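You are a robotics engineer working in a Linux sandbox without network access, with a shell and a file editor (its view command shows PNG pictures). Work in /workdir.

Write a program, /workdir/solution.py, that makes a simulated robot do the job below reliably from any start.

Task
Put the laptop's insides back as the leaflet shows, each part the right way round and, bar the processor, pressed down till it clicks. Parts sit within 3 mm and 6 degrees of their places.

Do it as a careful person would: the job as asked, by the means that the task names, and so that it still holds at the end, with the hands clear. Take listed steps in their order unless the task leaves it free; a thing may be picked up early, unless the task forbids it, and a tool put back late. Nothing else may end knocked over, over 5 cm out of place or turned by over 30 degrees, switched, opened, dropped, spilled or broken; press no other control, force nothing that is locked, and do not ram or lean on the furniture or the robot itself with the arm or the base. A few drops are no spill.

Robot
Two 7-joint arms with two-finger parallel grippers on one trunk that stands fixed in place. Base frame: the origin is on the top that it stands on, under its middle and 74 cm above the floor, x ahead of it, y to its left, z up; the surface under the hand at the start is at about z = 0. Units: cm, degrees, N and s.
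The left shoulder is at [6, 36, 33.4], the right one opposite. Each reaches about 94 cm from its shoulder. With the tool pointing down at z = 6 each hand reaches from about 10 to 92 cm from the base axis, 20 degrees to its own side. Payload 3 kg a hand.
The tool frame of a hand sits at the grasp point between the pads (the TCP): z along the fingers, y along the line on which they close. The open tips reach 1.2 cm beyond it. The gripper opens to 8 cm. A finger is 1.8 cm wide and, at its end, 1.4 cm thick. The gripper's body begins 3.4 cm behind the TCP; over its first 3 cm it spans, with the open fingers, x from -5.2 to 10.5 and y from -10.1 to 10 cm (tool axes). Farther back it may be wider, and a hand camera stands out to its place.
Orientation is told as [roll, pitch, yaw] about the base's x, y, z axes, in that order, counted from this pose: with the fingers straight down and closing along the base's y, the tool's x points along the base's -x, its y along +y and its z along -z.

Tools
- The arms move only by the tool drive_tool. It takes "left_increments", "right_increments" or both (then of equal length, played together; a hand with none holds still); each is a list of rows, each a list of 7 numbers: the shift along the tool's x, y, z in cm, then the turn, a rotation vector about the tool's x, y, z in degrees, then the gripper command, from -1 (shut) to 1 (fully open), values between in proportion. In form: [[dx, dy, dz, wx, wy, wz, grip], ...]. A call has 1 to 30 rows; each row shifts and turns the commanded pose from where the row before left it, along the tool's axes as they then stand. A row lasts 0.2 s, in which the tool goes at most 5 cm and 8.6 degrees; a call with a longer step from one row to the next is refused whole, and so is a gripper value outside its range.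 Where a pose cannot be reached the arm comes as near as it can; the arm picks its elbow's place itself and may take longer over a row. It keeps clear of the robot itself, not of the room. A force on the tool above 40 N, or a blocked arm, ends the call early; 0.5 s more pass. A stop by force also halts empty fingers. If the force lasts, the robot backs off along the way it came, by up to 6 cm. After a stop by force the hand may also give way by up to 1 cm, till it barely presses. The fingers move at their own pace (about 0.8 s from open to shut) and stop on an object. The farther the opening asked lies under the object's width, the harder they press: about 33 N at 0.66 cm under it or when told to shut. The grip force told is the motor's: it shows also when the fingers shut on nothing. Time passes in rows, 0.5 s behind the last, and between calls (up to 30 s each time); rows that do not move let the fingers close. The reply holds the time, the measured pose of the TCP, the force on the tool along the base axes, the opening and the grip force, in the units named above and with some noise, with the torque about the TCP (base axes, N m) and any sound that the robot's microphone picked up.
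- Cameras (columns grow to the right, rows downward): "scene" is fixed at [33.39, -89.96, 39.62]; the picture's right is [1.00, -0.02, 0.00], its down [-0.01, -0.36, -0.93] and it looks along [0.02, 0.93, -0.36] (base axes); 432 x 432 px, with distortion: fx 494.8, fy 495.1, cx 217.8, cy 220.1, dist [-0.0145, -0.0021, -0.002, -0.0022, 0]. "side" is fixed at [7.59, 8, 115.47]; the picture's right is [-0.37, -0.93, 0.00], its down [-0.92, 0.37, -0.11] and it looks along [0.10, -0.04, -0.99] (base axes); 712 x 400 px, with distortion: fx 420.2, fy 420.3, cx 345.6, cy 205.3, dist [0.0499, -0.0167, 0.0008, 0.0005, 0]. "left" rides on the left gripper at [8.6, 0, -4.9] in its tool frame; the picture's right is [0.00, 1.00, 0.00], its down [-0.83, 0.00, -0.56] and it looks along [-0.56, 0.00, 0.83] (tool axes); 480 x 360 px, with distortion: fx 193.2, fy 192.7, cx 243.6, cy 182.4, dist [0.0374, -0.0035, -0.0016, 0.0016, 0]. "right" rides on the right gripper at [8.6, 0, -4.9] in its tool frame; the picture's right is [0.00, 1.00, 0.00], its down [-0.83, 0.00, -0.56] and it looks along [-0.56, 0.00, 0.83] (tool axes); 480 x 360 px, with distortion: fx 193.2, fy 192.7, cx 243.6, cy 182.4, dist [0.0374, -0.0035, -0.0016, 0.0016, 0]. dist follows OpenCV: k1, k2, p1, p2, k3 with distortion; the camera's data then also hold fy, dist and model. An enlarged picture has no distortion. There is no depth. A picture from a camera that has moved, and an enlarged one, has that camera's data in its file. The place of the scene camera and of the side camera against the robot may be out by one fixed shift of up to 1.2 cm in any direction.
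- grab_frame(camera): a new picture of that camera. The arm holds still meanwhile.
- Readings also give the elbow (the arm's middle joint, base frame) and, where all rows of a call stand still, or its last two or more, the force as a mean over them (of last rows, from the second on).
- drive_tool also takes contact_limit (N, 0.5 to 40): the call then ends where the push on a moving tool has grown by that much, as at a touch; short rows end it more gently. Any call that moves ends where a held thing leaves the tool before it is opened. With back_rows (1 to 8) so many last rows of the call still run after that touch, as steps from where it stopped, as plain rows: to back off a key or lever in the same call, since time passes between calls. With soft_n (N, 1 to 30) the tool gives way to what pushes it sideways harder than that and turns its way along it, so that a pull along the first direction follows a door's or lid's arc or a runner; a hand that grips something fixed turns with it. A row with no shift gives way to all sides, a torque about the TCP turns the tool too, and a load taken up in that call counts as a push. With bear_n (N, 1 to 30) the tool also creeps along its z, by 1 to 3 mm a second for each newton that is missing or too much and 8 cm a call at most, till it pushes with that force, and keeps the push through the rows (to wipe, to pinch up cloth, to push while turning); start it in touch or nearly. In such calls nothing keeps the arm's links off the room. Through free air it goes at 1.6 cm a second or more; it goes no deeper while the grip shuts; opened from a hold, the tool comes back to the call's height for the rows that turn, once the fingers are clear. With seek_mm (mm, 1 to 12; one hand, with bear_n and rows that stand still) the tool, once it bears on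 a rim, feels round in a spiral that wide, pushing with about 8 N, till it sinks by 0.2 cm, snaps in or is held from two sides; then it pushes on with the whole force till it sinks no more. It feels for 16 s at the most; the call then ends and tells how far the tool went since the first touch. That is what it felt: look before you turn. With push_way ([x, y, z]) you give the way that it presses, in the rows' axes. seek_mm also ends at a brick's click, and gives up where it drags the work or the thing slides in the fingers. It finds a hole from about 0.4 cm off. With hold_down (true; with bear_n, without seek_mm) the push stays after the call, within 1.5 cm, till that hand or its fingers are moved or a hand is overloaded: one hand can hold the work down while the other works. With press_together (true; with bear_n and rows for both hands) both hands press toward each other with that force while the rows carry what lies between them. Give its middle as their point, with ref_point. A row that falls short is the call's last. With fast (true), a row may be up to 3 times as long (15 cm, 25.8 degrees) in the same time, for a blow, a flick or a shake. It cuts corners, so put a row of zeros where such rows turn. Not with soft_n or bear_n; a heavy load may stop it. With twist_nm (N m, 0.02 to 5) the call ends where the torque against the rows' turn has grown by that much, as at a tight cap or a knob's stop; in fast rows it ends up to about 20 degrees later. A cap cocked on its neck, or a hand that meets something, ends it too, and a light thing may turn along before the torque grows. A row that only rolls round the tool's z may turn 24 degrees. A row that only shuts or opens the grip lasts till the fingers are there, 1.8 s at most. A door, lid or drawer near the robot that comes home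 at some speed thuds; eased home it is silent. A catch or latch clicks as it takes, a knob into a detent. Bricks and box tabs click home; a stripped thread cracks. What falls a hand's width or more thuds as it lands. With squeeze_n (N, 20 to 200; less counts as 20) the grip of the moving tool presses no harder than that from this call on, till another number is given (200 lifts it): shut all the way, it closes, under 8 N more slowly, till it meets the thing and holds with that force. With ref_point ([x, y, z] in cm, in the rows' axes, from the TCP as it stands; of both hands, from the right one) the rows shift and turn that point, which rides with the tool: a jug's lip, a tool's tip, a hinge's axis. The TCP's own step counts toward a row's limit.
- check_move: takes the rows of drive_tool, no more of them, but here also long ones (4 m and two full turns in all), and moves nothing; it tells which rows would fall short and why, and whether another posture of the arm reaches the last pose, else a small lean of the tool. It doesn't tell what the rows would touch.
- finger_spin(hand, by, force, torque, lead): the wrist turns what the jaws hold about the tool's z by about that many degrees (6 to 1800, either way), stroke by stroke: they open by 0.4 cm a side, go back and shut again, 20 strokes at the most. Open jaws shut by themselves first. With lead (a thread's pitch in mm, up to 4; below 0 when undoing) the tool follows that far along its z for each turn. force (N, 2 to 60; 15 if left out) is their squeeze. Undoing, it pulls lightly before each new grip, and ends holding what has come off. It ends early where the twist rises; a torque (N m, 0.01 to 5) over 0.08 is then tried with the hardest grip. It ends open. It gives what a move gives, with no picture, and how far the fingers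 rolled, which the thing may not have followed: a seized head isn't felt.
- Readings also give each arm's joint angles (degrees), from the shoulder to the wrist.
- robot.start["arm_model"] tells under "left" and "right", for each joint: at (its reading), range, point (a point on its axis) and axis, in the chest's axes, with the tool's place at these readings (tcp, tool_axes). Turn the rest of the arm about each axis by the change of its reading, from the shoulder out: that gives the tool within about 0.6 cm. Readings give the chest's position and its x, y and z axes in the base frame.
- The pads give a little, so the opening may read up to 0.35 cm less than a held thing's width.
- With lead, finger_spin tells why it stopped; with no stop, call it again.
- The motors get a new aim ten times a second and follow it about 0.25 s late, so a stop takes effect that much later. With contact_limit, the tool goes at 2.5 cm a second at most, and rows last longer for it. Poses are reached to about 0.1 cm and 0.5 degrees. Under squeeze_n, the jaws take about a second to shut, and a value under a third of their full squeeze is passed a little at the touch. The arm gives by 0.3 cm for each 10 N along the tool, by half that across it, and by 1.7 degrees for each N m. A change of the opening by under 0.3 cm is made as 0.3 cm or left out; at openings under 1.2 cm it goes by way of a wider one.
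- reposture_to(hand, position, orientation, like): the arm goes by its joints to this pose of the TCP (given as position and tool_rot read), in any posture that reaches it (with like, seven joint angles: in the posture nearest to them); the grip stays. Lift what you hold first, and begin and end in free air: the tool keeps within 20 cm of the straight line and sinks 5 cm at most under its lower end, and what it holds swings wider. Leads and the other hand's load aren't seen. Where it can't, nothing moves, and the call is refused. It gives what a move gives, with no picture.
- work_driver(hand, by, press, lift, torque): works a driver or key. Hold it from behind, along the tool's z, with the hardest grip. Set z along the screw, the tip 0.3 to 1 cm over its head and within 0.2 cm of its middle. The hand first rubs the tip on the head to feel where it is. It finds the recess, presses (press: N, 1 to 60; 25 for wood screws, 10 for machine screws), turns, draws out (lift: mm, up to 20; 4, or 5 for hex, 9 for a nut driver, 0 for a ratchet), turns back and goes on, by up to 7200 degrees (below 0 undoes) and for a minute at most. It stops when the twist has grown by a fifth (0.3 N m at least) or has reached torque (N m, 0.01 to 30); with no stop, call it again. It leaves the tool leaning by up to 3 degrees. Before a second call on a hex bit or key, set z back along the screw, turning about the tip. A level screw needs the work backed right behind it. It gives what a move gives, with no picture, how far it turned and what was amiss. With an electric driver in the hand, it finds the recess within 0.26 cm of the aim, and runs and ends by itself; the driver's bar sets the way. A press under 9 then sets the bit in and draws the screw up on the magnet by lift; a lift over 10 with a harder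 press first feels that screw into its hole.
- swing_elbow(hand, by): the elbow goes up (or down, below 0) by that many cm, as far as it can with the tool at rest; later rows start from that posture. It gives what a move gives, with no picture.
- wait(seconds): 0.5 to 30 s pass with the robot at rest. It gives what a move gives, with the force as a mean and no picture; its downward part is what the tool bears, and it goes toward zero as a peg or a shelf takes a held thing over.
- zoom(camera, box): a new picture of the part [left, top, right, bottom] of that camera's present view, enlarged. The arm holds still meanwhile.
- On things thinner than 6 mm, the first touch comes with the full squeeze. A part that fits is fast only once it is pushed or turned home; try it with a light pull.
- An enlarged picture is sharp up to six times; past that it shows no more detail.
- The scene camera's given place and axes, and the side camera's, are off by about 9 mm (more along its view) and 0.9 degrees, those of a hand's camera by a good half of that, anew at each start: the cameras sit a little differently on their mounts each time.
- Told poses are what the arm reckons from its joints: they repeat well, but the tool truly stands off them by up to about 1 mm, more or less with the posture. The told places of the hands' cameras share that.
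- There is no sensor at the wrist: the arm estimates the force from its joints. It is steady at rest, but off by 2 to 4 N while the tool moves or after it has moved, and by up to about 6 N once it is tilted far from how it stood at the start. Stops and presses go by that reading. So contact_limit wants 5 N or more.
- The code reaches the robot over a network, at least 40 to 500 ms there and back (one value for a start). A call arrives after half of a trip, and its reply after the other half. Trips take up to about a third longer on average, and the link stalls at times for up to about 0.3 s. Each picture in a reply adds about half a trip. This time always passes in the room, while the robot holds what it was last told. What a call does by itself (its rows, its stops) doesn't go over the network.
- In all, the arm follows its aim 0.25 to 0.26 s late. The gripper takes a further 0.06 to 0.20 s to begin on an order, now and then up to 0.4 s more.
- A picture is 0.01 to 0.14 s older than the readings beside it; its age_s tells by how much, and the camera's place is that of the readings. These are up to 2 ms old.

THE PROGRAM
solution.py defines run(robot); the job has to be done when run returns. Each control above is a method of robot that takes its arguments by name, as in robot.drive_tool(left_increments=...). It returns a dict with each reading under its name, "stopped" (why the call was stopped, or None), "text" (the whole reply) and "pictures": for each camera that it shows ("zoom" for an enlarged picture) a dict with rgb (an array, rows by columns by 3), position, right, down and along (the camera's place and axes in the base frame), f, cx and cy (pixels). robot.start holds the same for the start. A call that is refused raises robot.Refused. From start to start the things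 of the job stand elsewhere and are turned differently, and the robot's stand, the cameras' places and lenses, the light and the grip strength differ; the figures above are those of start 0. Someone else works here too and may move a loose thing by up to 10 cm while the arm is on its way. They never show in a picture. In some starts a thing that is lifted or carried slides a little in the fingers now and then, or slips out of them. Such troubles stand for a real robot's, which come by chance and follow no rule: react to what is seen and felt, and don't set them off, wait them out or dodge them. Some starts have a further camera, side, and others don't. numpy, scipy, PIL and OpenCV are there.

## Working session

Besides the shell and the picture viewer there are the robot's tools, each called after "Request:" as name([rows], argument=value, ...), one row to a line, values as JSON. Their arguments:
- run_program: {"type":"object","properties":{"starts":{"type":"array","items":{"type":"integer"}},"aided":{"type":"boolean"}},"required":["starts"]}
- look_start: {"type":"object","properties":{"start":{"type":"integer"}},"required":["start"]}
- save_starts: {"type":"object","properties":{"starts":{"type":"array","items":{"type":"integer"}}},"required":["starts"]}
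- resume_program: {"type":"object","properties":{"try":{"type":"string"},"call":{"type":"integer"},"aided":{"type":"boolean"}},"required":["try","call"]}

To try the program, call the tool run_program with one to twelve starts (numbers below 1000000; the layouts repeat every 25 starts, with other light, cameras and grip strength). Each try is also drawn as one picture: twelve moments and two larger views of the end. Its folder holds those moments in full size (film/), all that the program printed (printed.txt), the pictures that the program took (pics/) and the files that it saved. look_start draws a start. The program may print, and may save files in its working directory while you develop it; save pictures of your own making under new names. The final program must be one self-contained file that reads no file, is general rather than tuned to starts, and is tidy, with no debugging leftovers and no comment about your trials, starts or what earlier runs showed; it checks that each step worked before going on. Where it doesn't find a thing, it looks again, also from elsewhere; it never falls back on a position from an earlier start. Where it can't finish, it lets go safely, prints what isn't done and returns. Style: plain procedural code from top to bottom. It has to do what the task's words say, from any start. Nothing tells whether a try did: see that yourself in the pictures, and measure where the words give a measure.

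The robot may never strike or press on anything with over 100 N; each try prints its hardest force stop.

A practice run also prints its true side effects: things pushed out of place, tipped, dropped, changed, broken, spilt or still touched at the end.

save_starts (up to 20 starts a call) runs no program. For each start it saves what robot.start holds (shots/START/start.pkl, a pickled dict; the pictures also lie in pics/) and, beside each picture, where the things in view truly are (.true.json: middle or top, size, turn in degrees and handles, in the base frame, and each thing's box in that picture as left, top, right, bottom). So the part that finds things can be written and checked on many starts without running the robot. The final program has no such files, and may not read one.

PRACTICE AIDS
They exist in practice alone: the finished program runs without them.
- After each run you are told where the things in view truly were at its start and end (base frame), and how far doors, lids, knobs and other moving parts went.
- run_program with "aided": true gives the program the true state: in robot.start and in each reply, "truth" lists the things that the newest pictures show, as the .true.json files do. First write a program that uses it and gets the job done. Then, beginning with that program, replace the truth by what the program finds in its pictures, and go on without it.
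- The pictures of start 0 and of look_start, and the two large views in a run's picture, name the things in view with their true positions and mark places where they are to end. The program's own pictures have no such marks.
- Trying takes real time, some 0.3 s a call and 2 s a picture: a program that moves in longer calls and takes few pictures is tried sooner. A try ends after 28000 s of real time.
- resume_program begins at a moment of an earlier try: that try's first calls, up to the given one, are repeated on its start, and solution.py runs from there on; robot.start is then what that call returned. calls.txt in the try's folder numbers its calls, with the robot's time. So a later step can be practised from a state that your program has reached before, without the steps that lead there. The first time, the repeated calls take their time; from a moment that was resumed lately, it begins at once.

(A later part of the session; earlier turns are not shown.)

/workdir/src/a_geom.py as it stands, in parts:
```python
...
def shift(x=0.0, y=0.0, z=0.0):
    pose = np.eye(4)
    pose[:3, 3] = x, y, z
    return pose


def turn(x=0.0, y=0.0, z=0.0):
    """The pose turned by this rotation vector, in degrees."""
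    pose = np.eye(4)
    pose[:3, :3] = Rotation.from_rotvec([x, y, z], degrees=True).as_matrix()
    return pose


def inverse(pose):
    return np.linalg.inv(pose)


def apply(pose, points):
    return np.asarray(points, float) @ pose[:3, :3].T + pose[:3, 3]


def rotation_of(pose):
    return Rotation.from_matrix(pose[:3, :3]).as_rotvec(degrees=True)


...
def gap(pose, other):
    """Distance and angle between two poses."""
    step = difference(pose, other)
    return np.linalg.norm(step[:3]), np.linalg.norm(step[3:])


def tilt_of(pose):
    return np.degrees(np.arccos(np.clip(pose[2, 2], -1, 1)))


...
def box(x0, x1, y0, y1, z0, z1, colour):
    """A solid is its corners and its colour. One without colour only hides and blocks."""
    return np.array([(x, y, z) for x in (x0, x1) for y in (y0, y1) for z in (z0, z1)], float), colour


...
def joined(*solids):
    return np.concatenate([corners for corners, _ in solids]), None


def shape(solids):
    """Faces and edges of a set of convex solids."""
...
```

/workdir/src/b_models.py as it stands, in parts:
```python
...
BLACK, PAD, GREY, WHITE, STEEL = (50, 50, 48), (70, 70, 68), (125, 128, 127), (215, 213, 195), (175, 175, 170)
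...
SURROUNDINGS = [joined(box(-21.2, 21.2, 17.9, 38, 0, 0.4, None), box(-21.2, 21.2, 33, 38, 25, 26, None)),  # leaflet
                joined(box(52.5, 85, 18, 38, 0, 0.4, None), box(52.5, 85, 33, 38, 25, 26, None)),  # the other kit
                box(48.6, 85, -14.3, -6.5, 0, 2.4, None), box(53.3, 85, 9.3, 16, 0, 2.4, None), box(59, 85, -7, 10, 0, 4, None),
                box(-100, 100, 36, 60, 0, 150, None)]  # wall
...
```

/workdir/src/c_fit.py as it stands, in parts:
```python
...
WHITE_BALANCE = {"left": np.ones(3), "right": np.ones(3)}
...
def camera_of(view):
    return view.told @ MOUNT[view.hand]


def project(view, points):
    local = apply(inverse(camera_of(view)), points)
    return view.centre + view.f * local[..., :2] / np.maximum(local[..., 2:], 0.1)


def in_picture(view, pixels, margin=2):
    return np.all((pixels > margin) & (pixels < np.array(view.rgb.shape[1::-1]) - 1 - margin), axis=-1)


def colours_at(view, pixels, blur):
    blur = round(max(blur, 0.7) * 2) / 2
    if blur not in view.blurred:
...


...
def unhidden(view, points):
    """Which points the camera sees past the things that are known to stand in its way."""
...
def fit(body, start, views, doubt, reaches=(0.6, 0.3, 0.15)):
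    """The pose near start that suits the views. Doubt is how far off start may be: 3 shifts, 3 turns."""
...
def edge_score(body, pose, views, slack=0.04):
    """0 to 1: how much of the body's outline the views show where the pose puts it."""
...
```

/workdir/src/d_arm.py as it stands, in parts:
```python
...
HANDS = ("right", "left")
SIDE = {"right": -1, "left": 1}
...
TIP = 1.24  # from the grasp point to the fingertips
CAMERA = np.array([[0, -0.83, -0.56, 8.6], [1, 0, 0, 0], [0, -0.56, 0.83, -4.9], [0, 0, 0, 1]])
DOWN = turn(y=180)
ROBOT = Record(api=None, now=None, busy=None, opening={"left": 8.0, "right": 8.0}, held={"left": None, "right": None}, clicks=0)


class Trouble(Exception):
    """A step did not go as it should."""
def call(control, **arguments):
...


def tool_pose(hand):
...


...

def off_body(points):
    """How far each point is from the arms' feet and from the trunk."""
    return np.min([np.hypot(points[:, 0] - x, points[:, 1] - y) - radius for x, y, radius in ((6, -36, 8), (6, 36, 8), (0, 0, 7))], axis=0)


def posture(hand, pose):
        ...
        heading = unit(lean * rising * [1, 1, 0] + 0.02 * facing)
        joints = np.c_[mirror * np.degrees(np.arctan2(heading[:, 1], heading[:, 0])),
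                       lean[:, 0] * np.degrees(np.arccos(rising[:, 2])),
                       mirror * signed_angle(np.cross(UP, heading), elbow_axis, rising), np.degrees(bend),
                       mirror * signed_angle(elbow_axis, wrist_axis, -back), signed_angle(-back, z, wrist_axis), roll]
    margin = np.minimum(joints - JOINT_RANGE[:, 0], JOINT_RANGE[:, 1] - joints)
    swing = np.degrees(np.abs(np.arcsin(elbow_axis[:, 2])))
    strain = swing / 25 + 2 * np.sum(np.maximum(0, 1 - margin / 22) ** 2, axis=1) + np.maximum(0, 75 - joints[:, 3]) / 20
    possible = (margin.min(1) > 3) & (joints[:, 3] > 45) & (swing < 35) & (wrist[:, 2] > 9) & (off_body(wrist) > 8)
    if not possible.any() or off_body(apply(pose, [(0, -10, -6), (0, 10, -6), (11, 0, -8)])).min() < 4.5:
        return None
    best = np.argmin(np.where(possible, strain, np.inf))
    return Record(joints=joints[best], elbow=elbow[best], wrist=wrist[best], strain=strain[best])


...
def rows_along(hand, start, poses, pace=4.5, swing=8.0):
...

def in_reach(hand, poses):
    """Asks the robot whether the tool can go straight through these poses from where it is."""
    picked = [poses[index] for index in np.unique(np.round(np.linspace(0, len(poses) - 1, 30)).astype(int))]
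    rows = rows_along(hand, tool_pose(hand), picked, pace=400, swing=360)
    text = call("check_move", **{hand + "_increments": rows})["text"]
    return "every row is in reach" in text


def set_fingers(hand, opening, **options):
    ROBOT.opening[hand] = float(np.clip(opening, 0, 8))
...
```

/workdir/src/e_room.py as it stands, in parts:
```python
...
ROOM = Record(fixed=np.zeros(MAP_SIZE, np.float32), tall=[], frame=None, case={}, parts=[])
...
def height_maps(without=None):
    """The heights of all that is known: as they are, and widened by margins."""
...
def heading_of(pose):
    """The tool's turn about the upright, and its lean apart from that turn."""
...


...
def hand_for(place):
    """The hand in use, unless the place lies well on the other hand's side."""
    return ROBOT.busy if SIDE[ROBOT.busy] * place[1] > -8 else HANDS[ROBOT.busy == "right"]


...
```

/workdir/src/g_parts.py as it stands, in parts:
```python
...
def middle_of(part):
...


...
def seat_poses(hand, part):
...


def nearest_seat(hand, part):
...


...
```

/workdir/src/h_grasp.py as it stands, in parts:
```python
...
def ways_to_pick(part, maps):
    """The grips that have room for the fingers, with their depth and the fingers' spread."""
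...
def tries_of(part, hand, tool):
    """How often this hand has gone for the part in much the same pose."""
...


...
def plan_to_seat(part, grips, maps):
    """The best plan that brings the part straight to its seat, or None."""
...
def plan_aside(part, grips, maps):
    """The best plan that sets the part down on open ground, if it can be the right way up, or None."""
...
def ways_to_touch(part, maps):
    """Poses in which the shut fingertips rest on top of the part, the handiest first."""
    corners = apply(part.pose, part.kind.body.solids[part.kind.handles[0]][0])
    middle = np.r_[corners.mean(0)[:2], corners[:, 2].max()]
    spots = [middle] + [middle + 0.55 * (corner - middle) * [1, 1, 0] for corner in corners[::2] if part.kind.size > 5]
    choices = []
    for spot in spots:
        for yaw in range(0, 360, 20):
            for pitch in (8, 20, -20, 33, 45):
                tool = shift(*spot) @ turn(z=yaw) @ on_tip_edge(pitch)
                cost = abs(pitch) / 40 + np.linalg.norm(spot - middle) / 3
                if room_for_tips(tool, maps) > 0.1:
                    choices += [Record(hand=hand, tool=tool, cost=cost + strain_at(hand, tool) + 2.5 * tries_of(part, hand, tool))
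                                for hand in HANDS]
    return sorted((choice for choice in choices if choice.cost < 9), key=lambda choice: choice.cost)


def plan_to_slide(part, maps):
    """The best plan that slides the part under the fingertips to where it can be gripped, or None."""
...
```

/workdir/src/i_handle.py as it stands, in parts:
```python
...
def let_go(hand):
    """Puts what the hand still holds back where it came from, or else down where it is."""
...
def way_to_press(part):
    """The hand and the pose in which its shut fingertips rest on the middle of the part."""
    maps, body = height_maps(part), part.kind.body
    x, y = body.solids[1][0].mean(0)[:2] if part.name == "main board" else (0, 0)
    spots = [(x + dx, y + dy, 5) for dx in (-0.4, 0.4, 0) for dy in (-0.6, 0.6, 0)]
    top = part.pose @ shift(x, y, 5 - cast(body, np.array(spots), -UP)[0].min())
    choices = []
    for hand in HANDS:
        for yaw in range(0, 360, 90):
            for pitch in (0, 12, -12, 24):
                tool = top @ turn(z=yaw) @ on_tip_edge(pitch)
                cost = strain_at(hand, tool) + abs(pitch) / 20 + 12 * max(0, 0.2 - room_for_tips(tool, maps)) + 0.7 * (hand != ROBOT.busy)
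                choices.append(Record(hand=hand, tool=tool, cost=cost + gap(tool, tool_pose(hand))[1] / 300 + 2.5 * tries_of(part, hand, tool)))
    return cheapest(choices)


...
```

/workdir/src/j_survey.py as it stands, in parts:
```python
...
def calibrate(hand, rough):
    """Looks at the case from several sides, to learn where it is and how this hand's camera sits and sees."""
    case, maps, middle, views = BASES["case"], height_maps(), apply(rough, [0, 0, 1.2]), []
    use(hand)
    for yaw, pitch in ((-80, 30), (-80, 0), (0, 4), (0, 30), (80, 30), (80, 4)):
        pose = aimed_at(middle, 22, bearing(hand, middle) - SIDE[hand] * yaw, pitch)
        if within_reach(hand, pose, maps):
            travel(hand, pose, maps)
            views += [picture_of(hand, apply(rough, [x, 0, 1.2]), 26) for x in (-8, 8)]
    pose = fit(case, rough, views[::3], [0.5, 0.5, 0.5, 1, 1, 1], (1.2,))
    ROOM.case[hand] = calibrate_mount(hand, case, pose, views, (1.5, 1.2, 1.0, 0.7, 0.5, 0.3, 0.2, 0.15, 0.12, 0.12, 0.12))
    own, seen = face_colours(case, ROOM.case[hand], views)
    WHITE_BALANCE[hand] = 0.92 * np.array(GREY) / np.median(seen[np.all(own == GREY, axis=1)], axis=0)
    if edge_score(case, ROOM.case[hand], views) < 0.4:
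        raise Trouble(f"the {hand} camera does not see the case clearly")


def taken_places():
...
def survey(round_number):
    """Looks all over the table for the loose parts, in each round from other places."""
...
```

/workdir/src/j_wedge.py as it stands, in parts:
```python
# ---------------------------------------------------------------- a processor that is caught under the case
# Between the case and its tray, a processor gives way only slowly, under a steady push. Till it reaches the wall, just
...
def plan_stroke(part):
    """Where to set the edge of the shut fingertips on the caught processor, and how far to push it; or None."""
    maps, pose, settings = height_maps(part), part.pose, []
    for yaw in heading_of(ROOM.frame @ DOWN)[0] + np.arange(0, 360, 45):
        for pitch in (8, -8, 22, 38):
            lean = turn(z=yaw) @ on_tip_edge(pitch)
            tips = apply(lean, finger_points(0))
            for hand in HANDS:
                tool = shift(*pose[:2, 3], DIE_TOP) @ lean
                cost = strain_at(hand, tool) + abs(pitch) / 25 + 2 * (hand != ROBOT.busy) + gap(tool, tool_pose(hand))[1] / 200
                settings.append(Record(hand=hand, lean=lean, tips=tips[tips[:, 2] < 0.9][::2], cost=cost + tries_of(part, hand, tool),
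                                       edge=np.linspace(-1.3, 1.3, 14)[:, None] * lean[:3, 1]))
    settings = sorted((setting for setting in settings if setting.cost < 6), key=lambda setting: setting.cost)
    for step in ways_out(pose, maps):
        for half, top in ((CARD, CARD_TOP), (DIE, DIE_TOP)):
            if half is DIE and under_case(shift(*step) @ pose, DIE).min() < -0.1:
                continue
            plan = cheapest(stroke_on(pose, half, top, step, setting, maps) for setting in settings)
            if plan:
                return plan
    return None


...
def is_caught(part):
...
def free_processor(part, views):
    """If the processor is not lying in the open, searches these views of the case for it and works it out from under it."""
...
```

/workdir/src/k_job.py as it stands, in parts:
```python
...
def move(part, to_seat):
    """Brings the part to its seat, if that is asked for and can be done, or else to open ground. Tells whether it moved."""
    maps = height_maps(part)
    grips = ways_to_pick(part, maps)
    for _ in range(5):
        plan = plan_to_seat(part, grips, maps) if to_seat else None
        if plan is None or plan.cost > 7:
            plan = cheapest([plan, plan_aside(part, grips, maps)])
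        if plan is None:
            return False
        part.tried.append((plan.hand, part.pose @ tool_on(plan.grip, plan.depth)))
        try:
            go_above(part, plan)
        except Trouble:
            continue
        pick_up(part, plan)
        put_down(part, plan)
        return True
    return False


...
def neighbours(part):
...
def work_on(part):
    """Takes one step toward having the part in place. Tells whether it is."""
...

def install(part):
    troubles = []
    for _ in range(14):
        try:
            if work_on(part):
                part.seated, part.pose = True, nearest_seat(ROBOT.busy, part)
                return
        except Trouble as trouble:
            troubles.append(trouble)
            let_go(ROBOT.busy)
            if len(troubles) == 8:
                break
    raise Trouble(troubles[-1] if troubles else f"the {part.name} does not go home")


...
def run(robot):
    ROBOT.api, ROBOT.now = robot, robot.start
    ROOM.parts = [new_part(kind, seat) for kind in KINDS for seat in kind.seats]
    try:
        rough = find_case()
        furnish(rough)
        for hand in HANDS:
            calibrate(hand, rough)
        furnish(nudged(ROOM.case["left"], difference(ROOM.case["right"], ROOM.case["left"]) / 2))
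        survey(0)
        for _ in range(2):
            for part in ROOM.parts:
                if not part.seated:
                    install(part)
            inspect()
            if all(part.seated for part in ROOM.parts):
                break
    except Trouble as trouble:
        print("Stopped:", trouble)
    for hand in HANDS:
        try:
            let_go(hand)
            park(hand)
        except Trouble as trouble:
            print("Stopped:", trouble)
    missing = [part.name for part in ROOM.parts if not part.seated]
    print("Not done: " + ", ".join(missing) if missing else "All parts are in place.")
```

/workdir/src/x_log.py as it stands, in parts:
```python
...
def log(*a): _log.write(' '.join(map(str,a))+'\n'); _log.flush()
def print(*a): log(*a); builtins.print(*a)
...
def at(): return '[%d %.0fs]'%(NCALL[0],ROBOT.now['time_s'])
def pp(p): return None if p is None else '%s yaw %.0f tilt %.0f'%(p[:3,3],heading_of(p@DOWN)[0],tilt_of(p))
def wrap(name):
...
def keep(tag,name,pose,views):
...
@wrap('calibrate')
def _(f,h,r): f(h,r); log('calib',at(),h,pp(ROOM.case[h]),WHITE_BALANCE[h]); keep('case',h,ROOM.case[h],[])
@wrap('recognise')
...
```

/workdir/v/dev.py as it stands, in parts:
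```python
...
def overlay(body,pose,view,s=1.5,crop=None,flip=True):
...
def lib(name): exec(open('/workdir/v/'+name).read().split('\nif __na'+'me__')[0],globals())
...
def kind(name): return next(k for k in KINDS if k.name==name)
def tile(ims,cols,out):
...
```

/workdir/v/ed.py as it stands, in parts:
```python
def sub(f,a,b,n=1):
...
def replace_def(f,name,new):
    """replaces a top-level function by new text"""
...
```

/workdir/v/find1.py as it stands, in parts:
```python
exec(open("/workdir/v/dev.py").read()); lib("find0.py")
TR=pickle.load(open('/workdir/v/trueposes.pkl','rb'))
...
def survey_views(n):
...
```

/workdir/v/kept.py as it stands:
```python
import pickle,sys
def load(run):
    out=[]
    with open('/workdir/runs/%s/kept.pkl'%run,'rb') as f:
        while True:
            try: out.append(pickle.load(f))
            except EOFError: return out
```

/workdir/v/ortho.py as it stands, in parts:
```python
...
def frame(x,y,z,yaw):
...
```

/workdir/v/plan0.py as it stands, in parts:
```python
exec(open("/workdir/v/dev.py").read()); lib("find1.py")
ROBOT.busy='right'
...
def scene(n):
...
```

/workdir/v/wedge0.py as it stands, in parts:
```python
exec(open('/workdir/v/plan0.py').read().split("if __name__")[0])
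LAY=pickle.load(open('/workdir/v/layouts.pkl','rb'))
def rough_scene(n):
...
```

```bash
cd /workdir && python3 - <<'E'
import sys; sys.path.insert(0,'v')
from ed import *
replace_def('d_arm.py','off_body','''def off_body(hand, points):
    """How far each point is from the arms' feet and from the trunk, which the hand may come nearer to."""
    posts = ((6, 36 * SIDE[hand], 1), (6, -36 * SIDE[hand], 0), (0, 0, 5.5))
    return np.min([np.hypot(points[:, 0] - x, points[:, 1] - y) + leeway for x, y, leeway in posts], axis=0)
''')
sub('d_arm.py','''(off_body(wrist) > 8)
    if not possible.any() or off_body(apply(pose, [(0, -10, -6), (0, 10, -6), (11, 0, -8)])).min() < 4.5:
        return None
''','''(off_body(hand, wrist) > 16)
    room = np.min(off_body(hand, apply(pose, KEEP_OFF[:, :3])) - KEEP_OFF[:, 3])
    if not possible.any() or room < -0.2:
        return None
''')
sub('d_arm.py','strain=strain[best])','strain=strain[best] + max(0, 1.2 - room))')
sub('d_arm.py','DOWN = turn(y=180)\n','''DOWN = turn(y=180)
KEEP_OFF = np.array([(0, -6, -5.4, 13.8), (0, 6, -5.4, 13.8), (-1.5, 0, -5.3, 13.8), (8.8, 0, -5.5, 11.2), (0, 0, -22, 15.1)])
''')
replace_def('d_arm.py','in_reach','''def in_reach(hand, poses):
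    """Asks the robot whether the tool can go straight through these poses from where it is."""
    picked = [poses[index] for index in np.unique(np.round(np.linspace(0, len(poses) - 1, 30)).astype(int))]
    rows = rows_along(hand, tool_pose(hand), picked, pace=400, swing=360)
    text = call("check_move", **{hand + "_increments": rows})["text"]
    if "no clear posture" in text:
        raise Trouble(f"the {hand} hand cannot reach {poses[-1][:3, 3].round()}")
    return "every row is in reach" in text
''')
replace_def('h_grasp.py','tries_of','''def worn(part, hand, tool):
    """What it costs that this hand has gone for the part in much the same pose before."""
    gaps = [np.array(gap(tool, pose)) for other, pose in part.tried if other == hand]
    return sum(np.all(found < (3, 15)) + 2.5 * np.all(found < (1.5, 7)) for found in gaps)
''')
sub('h_grasp.py','2.5 * tries_of(','worn(',2)
sub('i_handle.py','2.5 * tries_of(','worn(')
sub('j_wedge.py','tries_of(part, hand, tool)','worn(part, hand, tool) / 2')
sub('e_room.py','SIDE[ROBOT.busy] * place[1] > -8 else','SIDE[ROBOT.busy] * place[1] > -np.clip(0.6 * place[0], 8, 20) else')
sub('h_grasp.py','''for corner in corners[::2] if part.kind.size > 5]''','''for corner in corners[::len(corners) // 4]]''')
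sub('h_grasp.py','(8, 20, -20, 33, 45)','(8, 20, -20, -27, 33, 46)')
sub('k_job.py','''    for _ in range(5):
        plan = plan_to_seat''','''    for _ in range(8):
        plan = plan_to_seat''')
replace_def('k_job.py','install','''def install(part):
    reason = "it does not go home"
    for _ in range(20):
        try:
            if work_on(part):
                part.seated, part.pose = True, nearest_seat(ROBOT.busy, part)
                return
        except Trouble as trouble:
            reason = trouble
            let_go(ROBOT.busy)
    raise Trouble(f"the {part.name} is not in place; the last hitch was that {reason}")
''')
sub('j_survey.py','''        raise Trouble(f"the {hand} camera does not see the case clearly")
''','''        raise Trouble(f"the {hand} camera does not see the case clearly")
    return views
''')
sub('k_job.py','''        for hand in HANDS:
            calibrate(hand, rough)
''','''        views = [view for hand in HANDS for view in calibrate(hand, rough)]
''')
sub('k_job.py','''        survey(0)
''','''        survey(0)
        free_processor(ROOM.parts[1], views)
''')
sub('x_log.py',"def _(f,h,r): f(h,r); log('calib',at(),h,pp(ROOM.case[h]),WHITE_BALANCE[h]); keep('case',h,ROOM.case[h],[])",
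"def _(f,h,r): v=f(h,r); log('calib',at(),h,pp(ROOM.case[h]),WHITE_BALANCE[h]); keep('case',h,ROOM.case[h],v); return v")
open('src/x_log.py','a').write('''def cc(p): return None if p is None else '%s yaw %.0f'%(apply(inverse(ROOM.frame),p[:3,3])[:2],heading_of(p@DOWN)[0]%180)
@wrap('sunken_pose')
def _(f,v,m,r,c):
    p=f(v,m,r,c); log('  sunken',at(),len(v),cc(p))
    if c<0.1: keep('sunken','processor',p,v)
    return p
@wrap('stroke')
def _(f,pl):
    y,l=heading_of(pl.tool); log('  stroke',at(),pl.hand,'step',(pl.step@ROOM.frame[:3,:3])[:2],'tip',apply(inverse(ROOM.frame),pl.tool[:3,3]+TIP*pl.tool[:3,2]),'yaw %.0f pitch %.0f cost %.1f'%(y,l[1],pl.cost))
    PUSH.clear(); r=f(pl); log('     '+' '.join(PUSH[::max(1,len(PUSH)//8)])); log('   stroked',at(),(r@ROOM.frame[:3,:3])[:2]); return r
PUSH=[]
@wrap('press_with')
def _(f,h,p):
    r=f(h,p); PUSH.append('%s%s'%(apply(inverse(ROOM.frame),tool_pose(h)[:3,3]),(ROBOT.now[h+'_force']@ROOM.frame[:3,:3]).round().astype(int))); return r
''')
E
grep -n "tries_of" src/*.py; cat v/ed.py
cat > v/plan2.py <<'E'
exec(open('/workdir/v/wedge0.py').read().split("\nif __name__")[0].replace('{1:-1,','{**CY,1:-1,'))
CY={0:4,6:-16,7:-16,10:4,11:-16,13:-6,14:-16,18:-1,21:-6,22:-16,23:-16}
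for n in map(int,sys.argv[1:]):
    if n in TR: scene(n)
    else: rough_scene(n)
    ROBOT.now={}; print('L',n,ROOM.frame[:2,3], n in TR)
    for p in ROOM.parts:
        if p.pose is not None and not (p.name=='processor' and is_caught(p)):
            t=time.time(); maps=height_maps(p); g=ways_to_pick(p,maps); a=plan_to_seat(p,g,maps)
            b=plan_aside(p,g,maps) if not a or a.cost>7 else None
            if not a or a.cost>7:
                c=None if a or b else plan_to_slide(p,maps)
                print('    ',p.name,middle_of(p),'tilt %.0f'%tilt_of(p.pose),len(g),a and (a.hand,a.grip.pitch,'%.1f'%a.cost),'aside',b and (b.hand,b.grip.pitch,'%.1f'%b.cost,round(tilt_of(b.goal))),'slide',c and (c.hand,round(heading_of(c.tool)[1][1]),c.step[:2,3],'%.1f'%c.cost),[o.name for o in neighbours(p)] if not (a or b) else '','%.0fs'%(time.time()-t),flush=True)
        p.pose=seat_poses('left',p)[0]; p.seated=True
E
python3 - <<'E'
import pickle
L=pickle.load(open('/workdir/v/layouts.pkl','rb'))
# case y from parts that lie in their foam pockets
for n in L: print(n,[ (round(t['centre'][1]+24,1),round(t['centre'][1]+34.2,1)) for t in L[n] if t['name']=='memory stick' and abs(t['centre'][0]-24.6)<0.3])
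E
```

```text
def sub(f,a,b,n=1):
    f='/workdir/src/'+f
    s=open(f).read(); assert s.count(a)>=1,(f,a); assert n!=1 or s.count(a)==1,(f,a,s.count(a)); open(f,'w').write(s.replace(a,b))
def replace_def(f,name,new):
    """replaces a top-level function by new text"""
    import re
    f='/workdir/src/'+f; s=open(f).read()
    m=re.search(r'^def %s\(.*?(?=^\S|\Z)(?<=\n)'%name,s,re.S|re.M)
    i=s.index('def %s('%name) if s.startswith('def %s('%name) else s.index('\ndef %s('%name)+1
    m=re.search(r'\n\n\n(?=\S)',s[i:]); j=i+m.start()+1 if m else len(s)
    open(f,'w').write(s[:i]+new.strip('\n')+'\n'+s[j:] if new.strip() else s[:i-2]+s[j:])
0 [(4.0, 14.2), (-6.2, 4.0)]
1 [(-1.0, 9.2), (-12.0, -1.8)]
2 [(-16.0, -5.8), (-26.2, -16.0)]
3 [(-16.0, -5.8), (-26.2, -16.0)]
4 [(-6.0, 4.2), (-16.2, -6.0)]
5 [(-6.0, 4.2), (-16.2, -6.0)]
6 [(-16.0, -5.8), (-26.2, -16.0)]
7 [(-6.0, 4.2), (-16.2, -6.0)]
8 [(-1.3, 8.9), (-10.8, -0.6)]
9 [(4.0, 14.2), (-6.2, 4.0)]
10 [(4.0, 14.2), (-6.2, 4.0)]
11 [(-16.0, -5.8), (-26.2, -16.0)]
12 [(4.0, 14.2), (-4.6, 5.6)]
13 [(-16.0, -5.8), (-26.2, -16.0)]
14 [(-16.0, -5.8), (-26.2, -16.0)]
15 [(4.0, 14.2), (-6.2, 4.0)]
16 [(-16.0, -5.8)]
17 [(-16.0, -5.8), (-26.2, -16.0)]
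18 [(-6.0, 4.2), (-16.2, -6.0)]
19 [(4.0, 14.2), (-6.2, 4.0)]
20 [(-16.0, -5.8), (-26.2, -16.0)]
21 [(-6.0, 4.2), (-16.2, -6.0)]
22 [(-16.0, -5.8), (-26.2, -16.0)]
23 [(-16.0, -5.8), (-26.2, -16.0)]
24 [(-16.0, -5.8), (-26.2, -16.0)]
```

```bash
cd /workdir && sed -i 's/CY={0:4,6:-16,7:-16,10:4,11:-16,13:-6,14:-16,18:-1,/CY={0:4,6:-16,7:-6,10:4,11:-16,13:-16,14:-16,18:-6,/' v/plan2.py && sed -i 's/19:-1,/19:4,/' v/wedge0.py
export OMP_NUM_THREADS=1 OPENBLAS_NUM_THREADS=1; timeout 570 python3 v/plan2.py 24 23 21 18 13 0 1 2 3 4 5 6 > /tmp/w1.txt 2>&1 & timeout 570 python3 v/plan2.py 7 8 9 10 11 12 14 15 16 17 19 20 22 > /tmp/w2.txt 2>&1; wait; cat /tmp/w1.txt /tmp/w2.txt | cut -c1-200
```

```text
L 24 [ 36.4 -16. ] False
     lid hinge [  8.9 -46.9   0.6] tilt 0 4 None aside ('right', 45, '6.6', 0) slide None  0s
     lid hinge [ 16.7 -47.5   0.6] tilt 0 19 None aside ('right', 45, '2.9', 0) slide None  1s
L 23 [ 36.35 -16.04] True
     power jack [ 51.71 -11.72   0.49] tilt 1 0 None aside None slide None [] 1s
L 21 [36.44 -6.05] True
     processor [  5.78 -16.21   0.07] tilt 1 1 ('right', 45, '9.4') aside ('left', 45, '6.2', 0) slide None  0s
L 18 [36.4 -6. ] False
     lid hinge [ 64.5 -28.4   0.6] tilt 0 0 None aside None slide None [] 1s
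L 13 [ 36.4 -16. ] False
L 0 [36.4   3.92] True
L 1 [36.43 -1.  ] True
     power jack [46.72 17.47  0.83] tilt 79 4 None aside ('left', -12, '3.2', 33) slide None  0s
L 2 [ 36.44 -16.02] True
L 3 [ 36.37 -16.06] True
L 4 [36.4 -6. ] False
L 5 [36.44 -6.04] True
     heat sink [20.1   5.13  1.47] tilt 90 30 None aside ('right', 0, '1.1', 90) slide None  2s
     lid hinge [  7.71 -23.62   0.45] tilt 0 1 None aside None slide ('left', -27, array([-4.33,  2.5 ]), '6.4') [] 5s
L 6 [ 36.43 -15.97] True
L 7 [36.4 -6. ] False
     hard drive [ 9.6 21.2  0.4] tilt 0 0 None aside None slide ('right', -20, array([ 4.33, -2.5 ]), '6.3') [] 4s
L 8 [36.4 -1. ] False
     hard drive [20.3 29.   0.9] tilt 0 0 None aside None slide ('left', 46, array([5., 0.]), '5.3') [] 10s
L 9 [36.4  4. ] False
L 10 [36.44  4.08] True
     power jack [31.29 22.36  0.84] tilt 83 4 None aside ('right', 45, '7.9', 21) slide None  0s
L 11 [ 36.4 -16. ] False
     lid hinge [ 10.8 -51.5   0.6] tilt 0 22 ('right', 45, '8.2') aside ('right', 45, '2.9', 0) slide None  1s
L 12 [36.46  3.96] True
L 14 [ 36.41 -15.99] True
     hard drive [10.16  2.93  0.39] tilt 0 0 None aside None slide ('right', 46, array([9., 0.]), '2.0') [] 12s
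L 15 [36.4  4. ] False
L 16 [ 36.4 -16. ] False
L 17 [ 36.4 -16. ] False
L 19 [36.4  4. ] False
L 20 [ 36.4 -16. ] False
L 22 [ 36.42 -16.  ] True
     lid hinge [ 28.61 -40.81   0.82] tilt 109 8 None aside ('right', 45, '3.6', 90) slide None  0s
```

```bash
cd /workdir && ls shots/18 shots/18/pics; python3 - <<'E'
import cv2,json,glob,numpy as np
ims=[]
for n,name in ((18,'lid hinge'),(23,'power jack')):
    for f in sorted(glob.glob('shots/%d/pics/*.png'%n)):
        tj=f.replace('.png','.true.json')
        try: T=json.load(open(tj))['things']
        except: continue
        im=cv2.imread(f)
        for t in T:
            if t['name']==name and t['centre'][0]>50 and 'box' in t:
                b=t['box']; cx,cy=(b[0]+b[2])//2,(b[1]+b[3])//2; print(n,f,t)
                cv2.circle(im,(cx,cy),12,(0,0,255),1)
                p=cv2.copyMakeBorder(im,100,100,100,100,cv2.BORDER_CONSTANT)[cy:cy+200,cx:cx+200]
                ims.append(cv2.resize(p,None,fx=2.5,fy=2.5,interpolation=cv2.INTER_CUBIC))
cv2.imwrite('/tmp/a.png',np.hstack(ims[:3]))
E
```

```text
shots/18:
pics
start.pkl

shots/18/pics:
000_left.json
000_left.png
000_left.true.json
000_right.json
000_right.png
000_right.true.json
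000_scene.json
000_scene.png
000_scene.true.json
000_side.json
000_side.png
000_side.true.json
18 shots/18/pics/000_right.png {'name': 'lid hinge', 'centre': [64.5, -28.4, 0.6], 'size': [3.2, 1.4, 1.2], 'yaw': 18.0, 'tilt': 0, 'foot_top_z': [0.0, 1.3], 'box': [262, 192, 271, 205]}
18 shots/18/pics/000_scene.png {'name': 'lid hinge', 'centre': [64.5, -28.4, 0.6], 'size': [3.2, 1.4, 1.2], 'yaw': 18.0, 'tilt': 0, 'foot_top_z': [0.0, 1.3], 'box': [357, 248, 373, 260]}
18 shots/18/pics/000_side.png {'name': 'lid hinge', 'centre': [64.5, -28.4, 0.6], 'size': [3.2, 1.4, 1.2], 'yaw': 18.0, 'tilt': 0, 'foot_top_z': [0.0, 1.3], 'box': [445, 63, 454, 75]}
23 shots/23/pics/000_left.png {'name': 'power jack', 'centre': [51.8, -11.7, 0.6], 'size': [1.6, 1.4, 1.2], 'yaw': 42.0, 'tilt': 0, 'foot_top_z': [0.0, 1.2], 'box': [212, 58, 228, 77]}
23 shots/23/pics/000_right.png {'name': 'power jack', 'centre': [51.8, -11.7, 0.6], 'size': [1.6, 1.4, 1.2], 'yaw': 42.0, 'tilt': 0, 'foot_top_z': [0.0, 1.2], 'box': [461, 196, 478, 209]}
23 shots/23/pics/000_scene.png {'name': 'power jack', 'centre': [51.8, -11.7, 0.6], 'size': [1.6, 1.4, 1.2], 'yaw': 42.0, 'tilt': 0, 'foot_top_z': [0.0, 1.2], 'box': [148, 200, 157, 209]}
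23 shots/23/pics/000_side.png {'name': 'power jack', 'centre': [51.8, -11.7, 0.6], 'size': [1.6, 1.4, 1.2], 'yaw': 42.0, 'tilt': 0, 'foot_top_z': [0.0, 1.2], 'box': [194, 229, 204, 239]}
```

View /tmp/a.png

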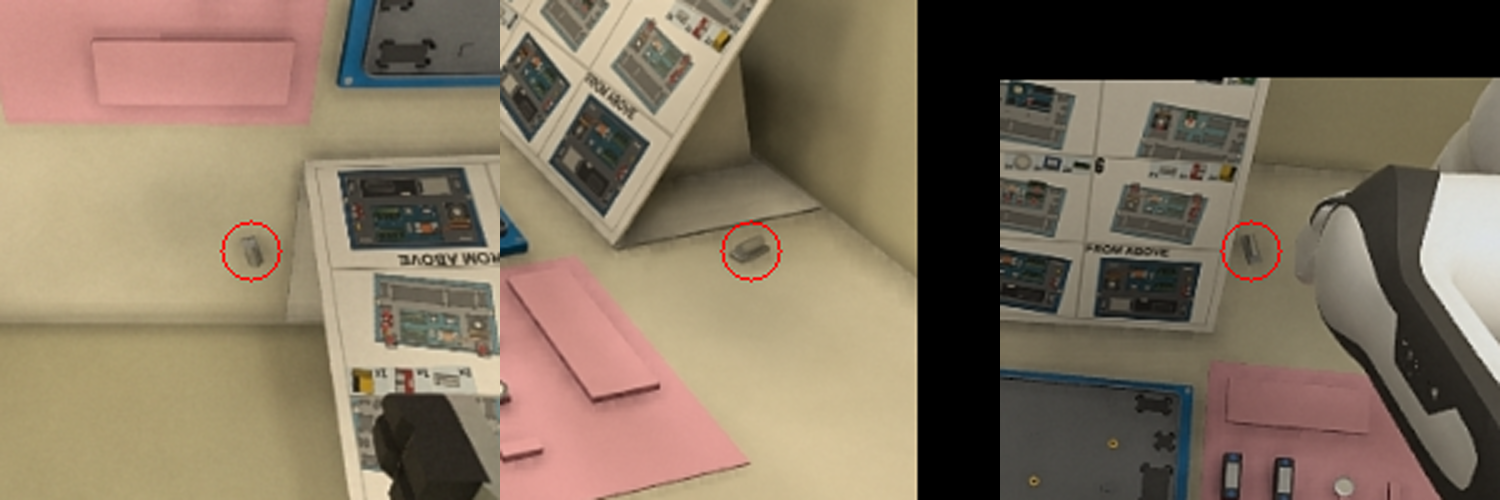

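```bash
cd /workdir && cat > /tmp/l1.py <<'E'
exec(open('/workdir/v/dev.py').read()); lib('find1.py')
leaf=shape([(c,WHITE) for c,_ in SURROUNDINGS[:1]])
ims=[]
for n in (0,6,21,5):
    d,F,vs=survey_views(n)
    for side in (1,-1):
        tgt=apply(F,[side*21,24,4])
        c=[v for v in vs if in_picture(v,project(v,tgt),60)]
        if not c: continue
        v=min(c,key=lambda v:np.linalg.norm(camera_of(v)[:3,3]-tgt)); v.hiding=[]
        im=overlay(leaf,F,v,1.0); cv2.putText(im,'%d %d'%(n,side),(5,20),0,0.7,(0,0,255),2); ims.append(im)
tile(ims[:6],3,'/tmp/a.png')
E
export OMP_NUM_THREADS=1 OPENBLAS_NUM_THREADS=1; python3 /tmp/l1.py; python3 - <<'E'
import json,numpy as np
c=json.load(open('/workdir/shots/18/pics/000_right.json'))
def bp(u,v,z=0):
    d=np.array(c['along'])+(u-c['cx'])/c['f']*np.array(c['right'])+(v-c['cy'])/c['f']*np.array(c['down']); p=np.array(c['position']); return (p+d*(z-p[2])/d[2]).round(1)
print(bp(288,162,0.3),bp(281,226,0.3),bp(266,198,0.6),bp(301,132,0.9))
E
```

```text
[ 54.9 -24.9   0.3] [ 74.1 -24.3   0.3] [ 64.4 -29.    0.6] [ 48.2 -23.5   0.9]
```

View /tmp/a.png

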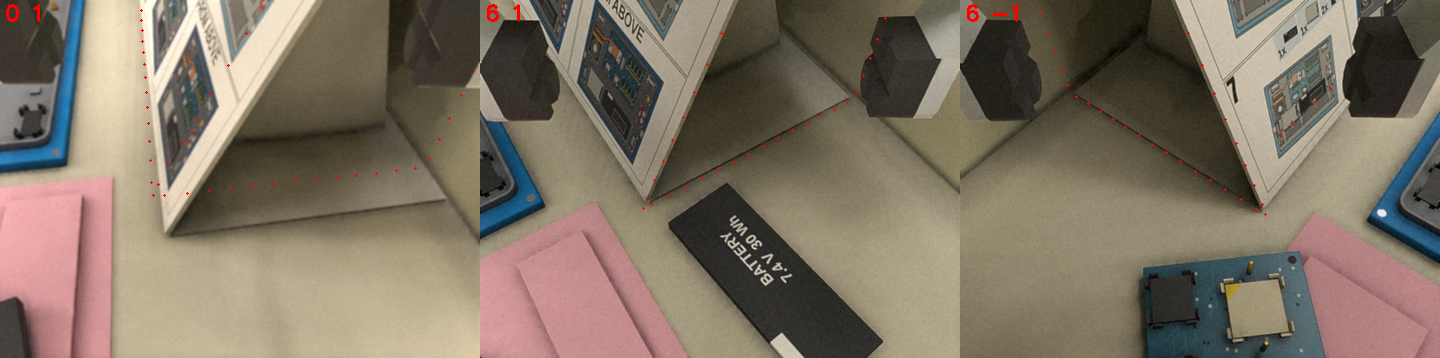

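```bash
cd /workdir && cat > /tmp/l2.py <<'E'
exec(open('/workdir/v/dev.py').read()); lib('find1.py')
PAPER=(205,200,185)
LEAF=[joined(box(-21,21,0,0.35,0,0.2,None),box(-21,21,15,15.35,25.3,25.5,None))[:1]+(PAPER,),box(-21,21,0.3,19.8,0,0.25,PAPER)]
leaf=shape(LEAF)
ims=[]
for n in sorted(FILES):
    d,F,vs=survey_views(n)
    for v in vs: v.hiding=v.hiding[:1]
    c=[v for v in vs if any(unhidden(v,apply(F,[(s*21,18,0),(s*21,21,5)])).all() for s in (1,-1))]
    t=time.time()
    P=[fit(leaf,F@shift(x,18.1),c,[1,1,0.01,0.01,0.01,1.5],(1.5,0.8,0.4)) for x in (-5,-2.5,0,2.5,5)]
    S=[edge_score(leaf,p,c,0.15) for p in P]; p=P[np.argmax(S)]
    print(n,F[:2,3],len(c),apply(inverse(F),p[:3,3]),'%.1f'%rotation_of(inverse(F)@p)[2],p[:2,3],np.array(S),'%.1fs'%(time.time()-t))
    if n in (0,5,21): ims+=[overlay(leaf,p,v,1.0) for v in (c[0],c[-1])]
tile(ims[:6],3,'/tmp/a.png')
E
export OMP_NUM_THREADS=1 OPENBLAS_NUM_THREADS=1; python3 /tmp/l2.py
```

```text
0 [36.4   3.92] 1 [ 3.7  18.09 -0.  ] 0.9 [54.49  0.23] [0.26 0.25 0.3  0.52 0.41] 0.1s
1 [36.43 -1.  ] 2 [-2.68 18.55 -0.  ] -0.8 [54.97  1.67] [0.15 0.39 0.1  0.13 0.  ] 0.1s
2 [ 36.44 -16.02] 1 [ 0.11 18.27 -0.  ] -2.2 [ 54.71 -16.12] [0.32 0.34 0.61 0.35 0.26] 0.1s
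3 [ 36.37 -16.06] 1 [-0.07 18.22 -0.  ] -0.0 [ 54.59 -15.98] [0.35 0.4  0.73 0.35 0.3 ] 0.1s
5 [36.44 -6.04] 4 [ 0.07 17.98 -0.  ] 1.1 [54.42 -6.1 ] [0.11 0.14 0.62 0.08 0.15] 0.1s
6 [ 36.43 -15.97] 2 [-0.07 17.89 -0.  ] -0.1 [ 54.32 -15.9 ] [0.11 0.19 0.54 0.15 0.13] 0.1s
10 [36.44  4.08] 2 [-0.39 18.31 -0.  ] -0.4 [54.75  4.47] [0.17 0.18 0.35 0.3  0.2 ] 0.1s
12 [36.46  3.96] 2 [ 0.01 18.21 -0.  ] 0.0 [54.67  3.95] [0.19 0.2  0.48 0.13 0.18] 0.1s
14 [ 36.41 -15.99] 1 [ 0.03 19.08 -0.  ] -0.4 [ 55.49 -16.02] [0.   0.   0.47 0.32 0.  ] 0.1s
21 [36.44 -6.05] 3 [ 0.07 18.14  0.  ] 0.1 [54.58 -6.12] [0.08 0.12 0.39 0.   0.  ] 0.1s
22 [ 36.42 -16.  ] 1 [-2.4 18.2 -0. ] -0.9 [ 54.62 -13.6 ] [0.41 0.9  0.32 0.32 0.34] 0.1s
23 [ 36.35 -16.04] 3 [ 2.25 19.06 -0.  ] 0.5 [ 55.41 -18.29] [0.25 0.24 0.42 0.67 0.29] 0.1s
```

View /tmp/a.png

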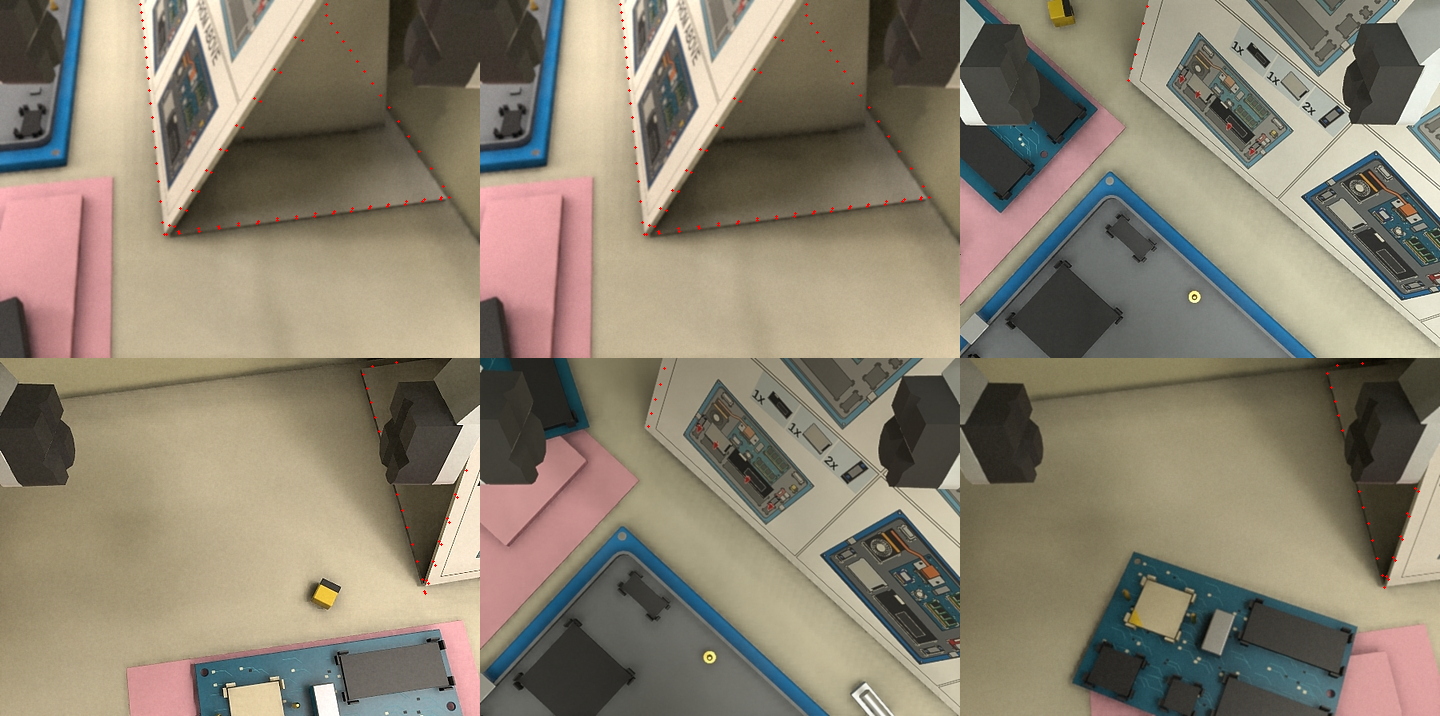

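```bash
cd /workdir && cat > /tmp/l3.py <<'E'
exec(open('/workdir/v/dev.py').read())
import os
CY={0:4,1:-1,2:-16,3:-16,4:-6,5:-6,6:-16,7:-6,8:-1,9:4,10:4,11:-16,12:4,13:-16,14:-16,15:4,16:-16,17:-16,18:-6,19:4,20:-16,21:-6,22:-16,23:-16,24:-16,25:4,26:-1,50:4,51:-1}
ims=[]
for n in CY:
    f='shots/%d/pics/000_side.png'%n
    if not os.path.exists(f): continue
    c=json.load(open(f.replace('.png','.json'))); im=cv2.imread(f)
    # rectify on the leaflet plane
    F=shift(36.4,CY[n])@turn(z=-90); u,v=np.meshgrid(np.arange(-32,32,0.2),np.arange(38,-22,-0.2))
    a=np.radians(59.3); P=np.where((v>0)[...,None],np.stack([u,18.2+v*np.cos(a),v*np.sin(a)],-1),np.stack([u,18.2+v,0*v],-1))
    L=(apply(F,P)-c['position'])@np.array([c['right'],c['down'],c['along']]).T
    px,_=cv2.projectPoints(L.reshape(-1,3),np.zeros(3),np.zeros(3),np.array([[c['f'],0,c['cx']],[0,c.get('fy',c['f']),c['cy']],[0,0,1.]]),np.array(c.get('dist',[0]*5),float))
    o=cv2.remap(im,np.float32(px.reshape(u.shape+(2,))),None,1)
    for x in (-21,21): cv2.line(o,(int((x+32)*5),0),(int((x+32)*5),300),(0,0,255),1)
    cv2.putText(o,str(n),(5,20),0,0.7,(0,0,255),2); ims.append(o)
print(len(ims)); tile(ims[:20],5,'/tmp/a.png')
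E
export OMP_NUM_THREADS=1 OPENBLAS_NUM_THREADS=1; python3 /tmp/l3.py
```

```text
29
```

View /tmp/a.png

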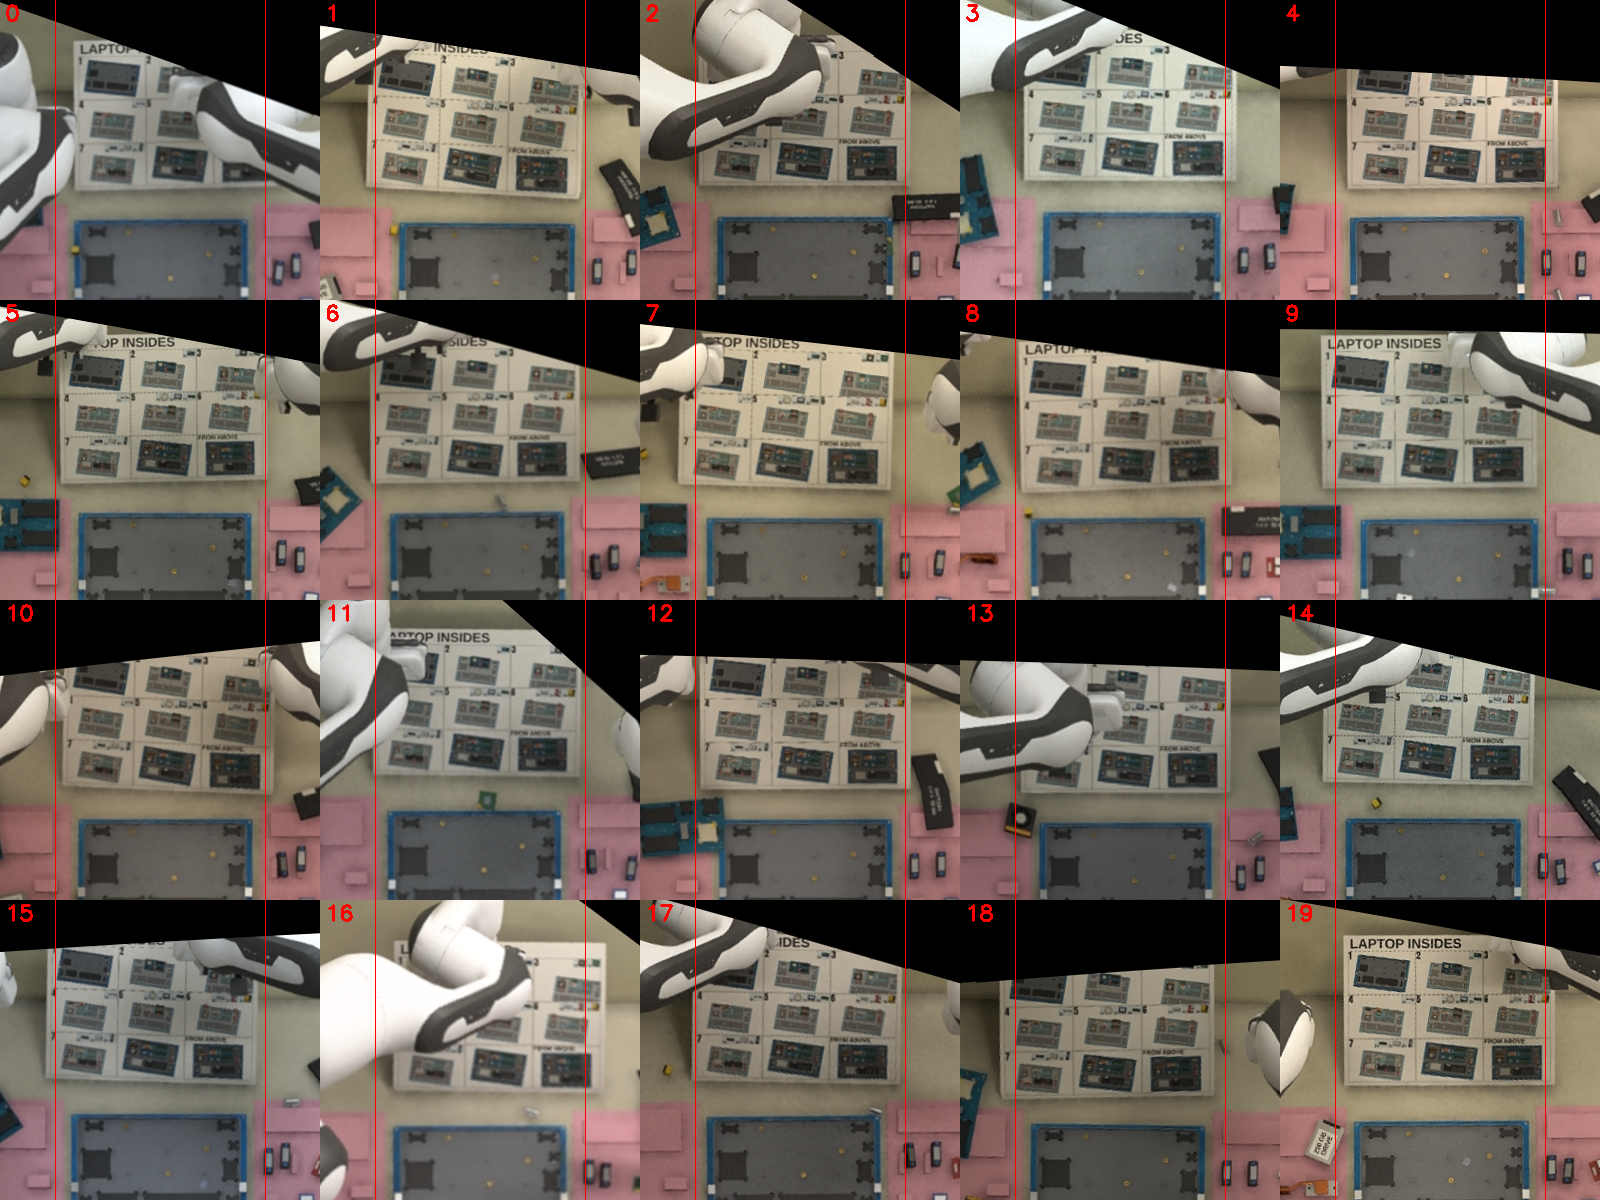

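```bash
cd /workdir && cat > /tmp/l4.py <<'E'
exec(open('/workdir/v/dev.py').read()); lib('find1.py')
ims=[]
for n in sorted(FILES):
    d,F,vs=survey_views(n)
    u,v=np.meshgrid(np.arange(36,76,0.125),np.arange(38,-24,-0.125)); P=apply(F,np.stack([u,v,0*u+0.3],-1))
    acc=np.zeros(u.shape+(3,)); best=np.full(u.shape,1e9)
    for w in vs:
        w.hiding=w.hiding[:1]; px=project(w,P); ok=unhidden(w,P[::4,::4].reshape(-1,3)).reshape(P[::4,::4].shape[:2]).repeat(4,0).repeat(4,1)[:len(u),:u.shape[1]]&in_picture(w,px)
        dist=np.linalg.norm(P-camera_of(w)[:3,3],axis=-1); s=ok&(dist<best); acc[s]=colours_at(w,px,0.7)[s]; best[s]=dist[s]
    o=np.ascontiguousarray(np.uint8(np.clip(acc,0,255))[...,::-1])
    for c,_ in SURROUNDINGS[1:5]:
        lo,hi=c.min(0),c.max(0); cv2.rectangle(o,(int((lo[0]-36)*8),int((38-lo[1])*8)),(int((hi[0]-36)*8),int((38-hi[1])*8)),(0,0,255),1)
    cv2.putText(o,str(n),(5,20),0,0.7,(0,0,255),2); ims.append(cv2.resize(o,None,fx=0.8,fy=0.8,interpolation=cv2.INTER_AREA))
tile(ims,6,'/tmp/a.png')
E
export OMP_NUM_THREADS=1 OPENBLAS_NUM_THREADS=1; python3 /tmp/l4.py
```

```text
(no output)
```

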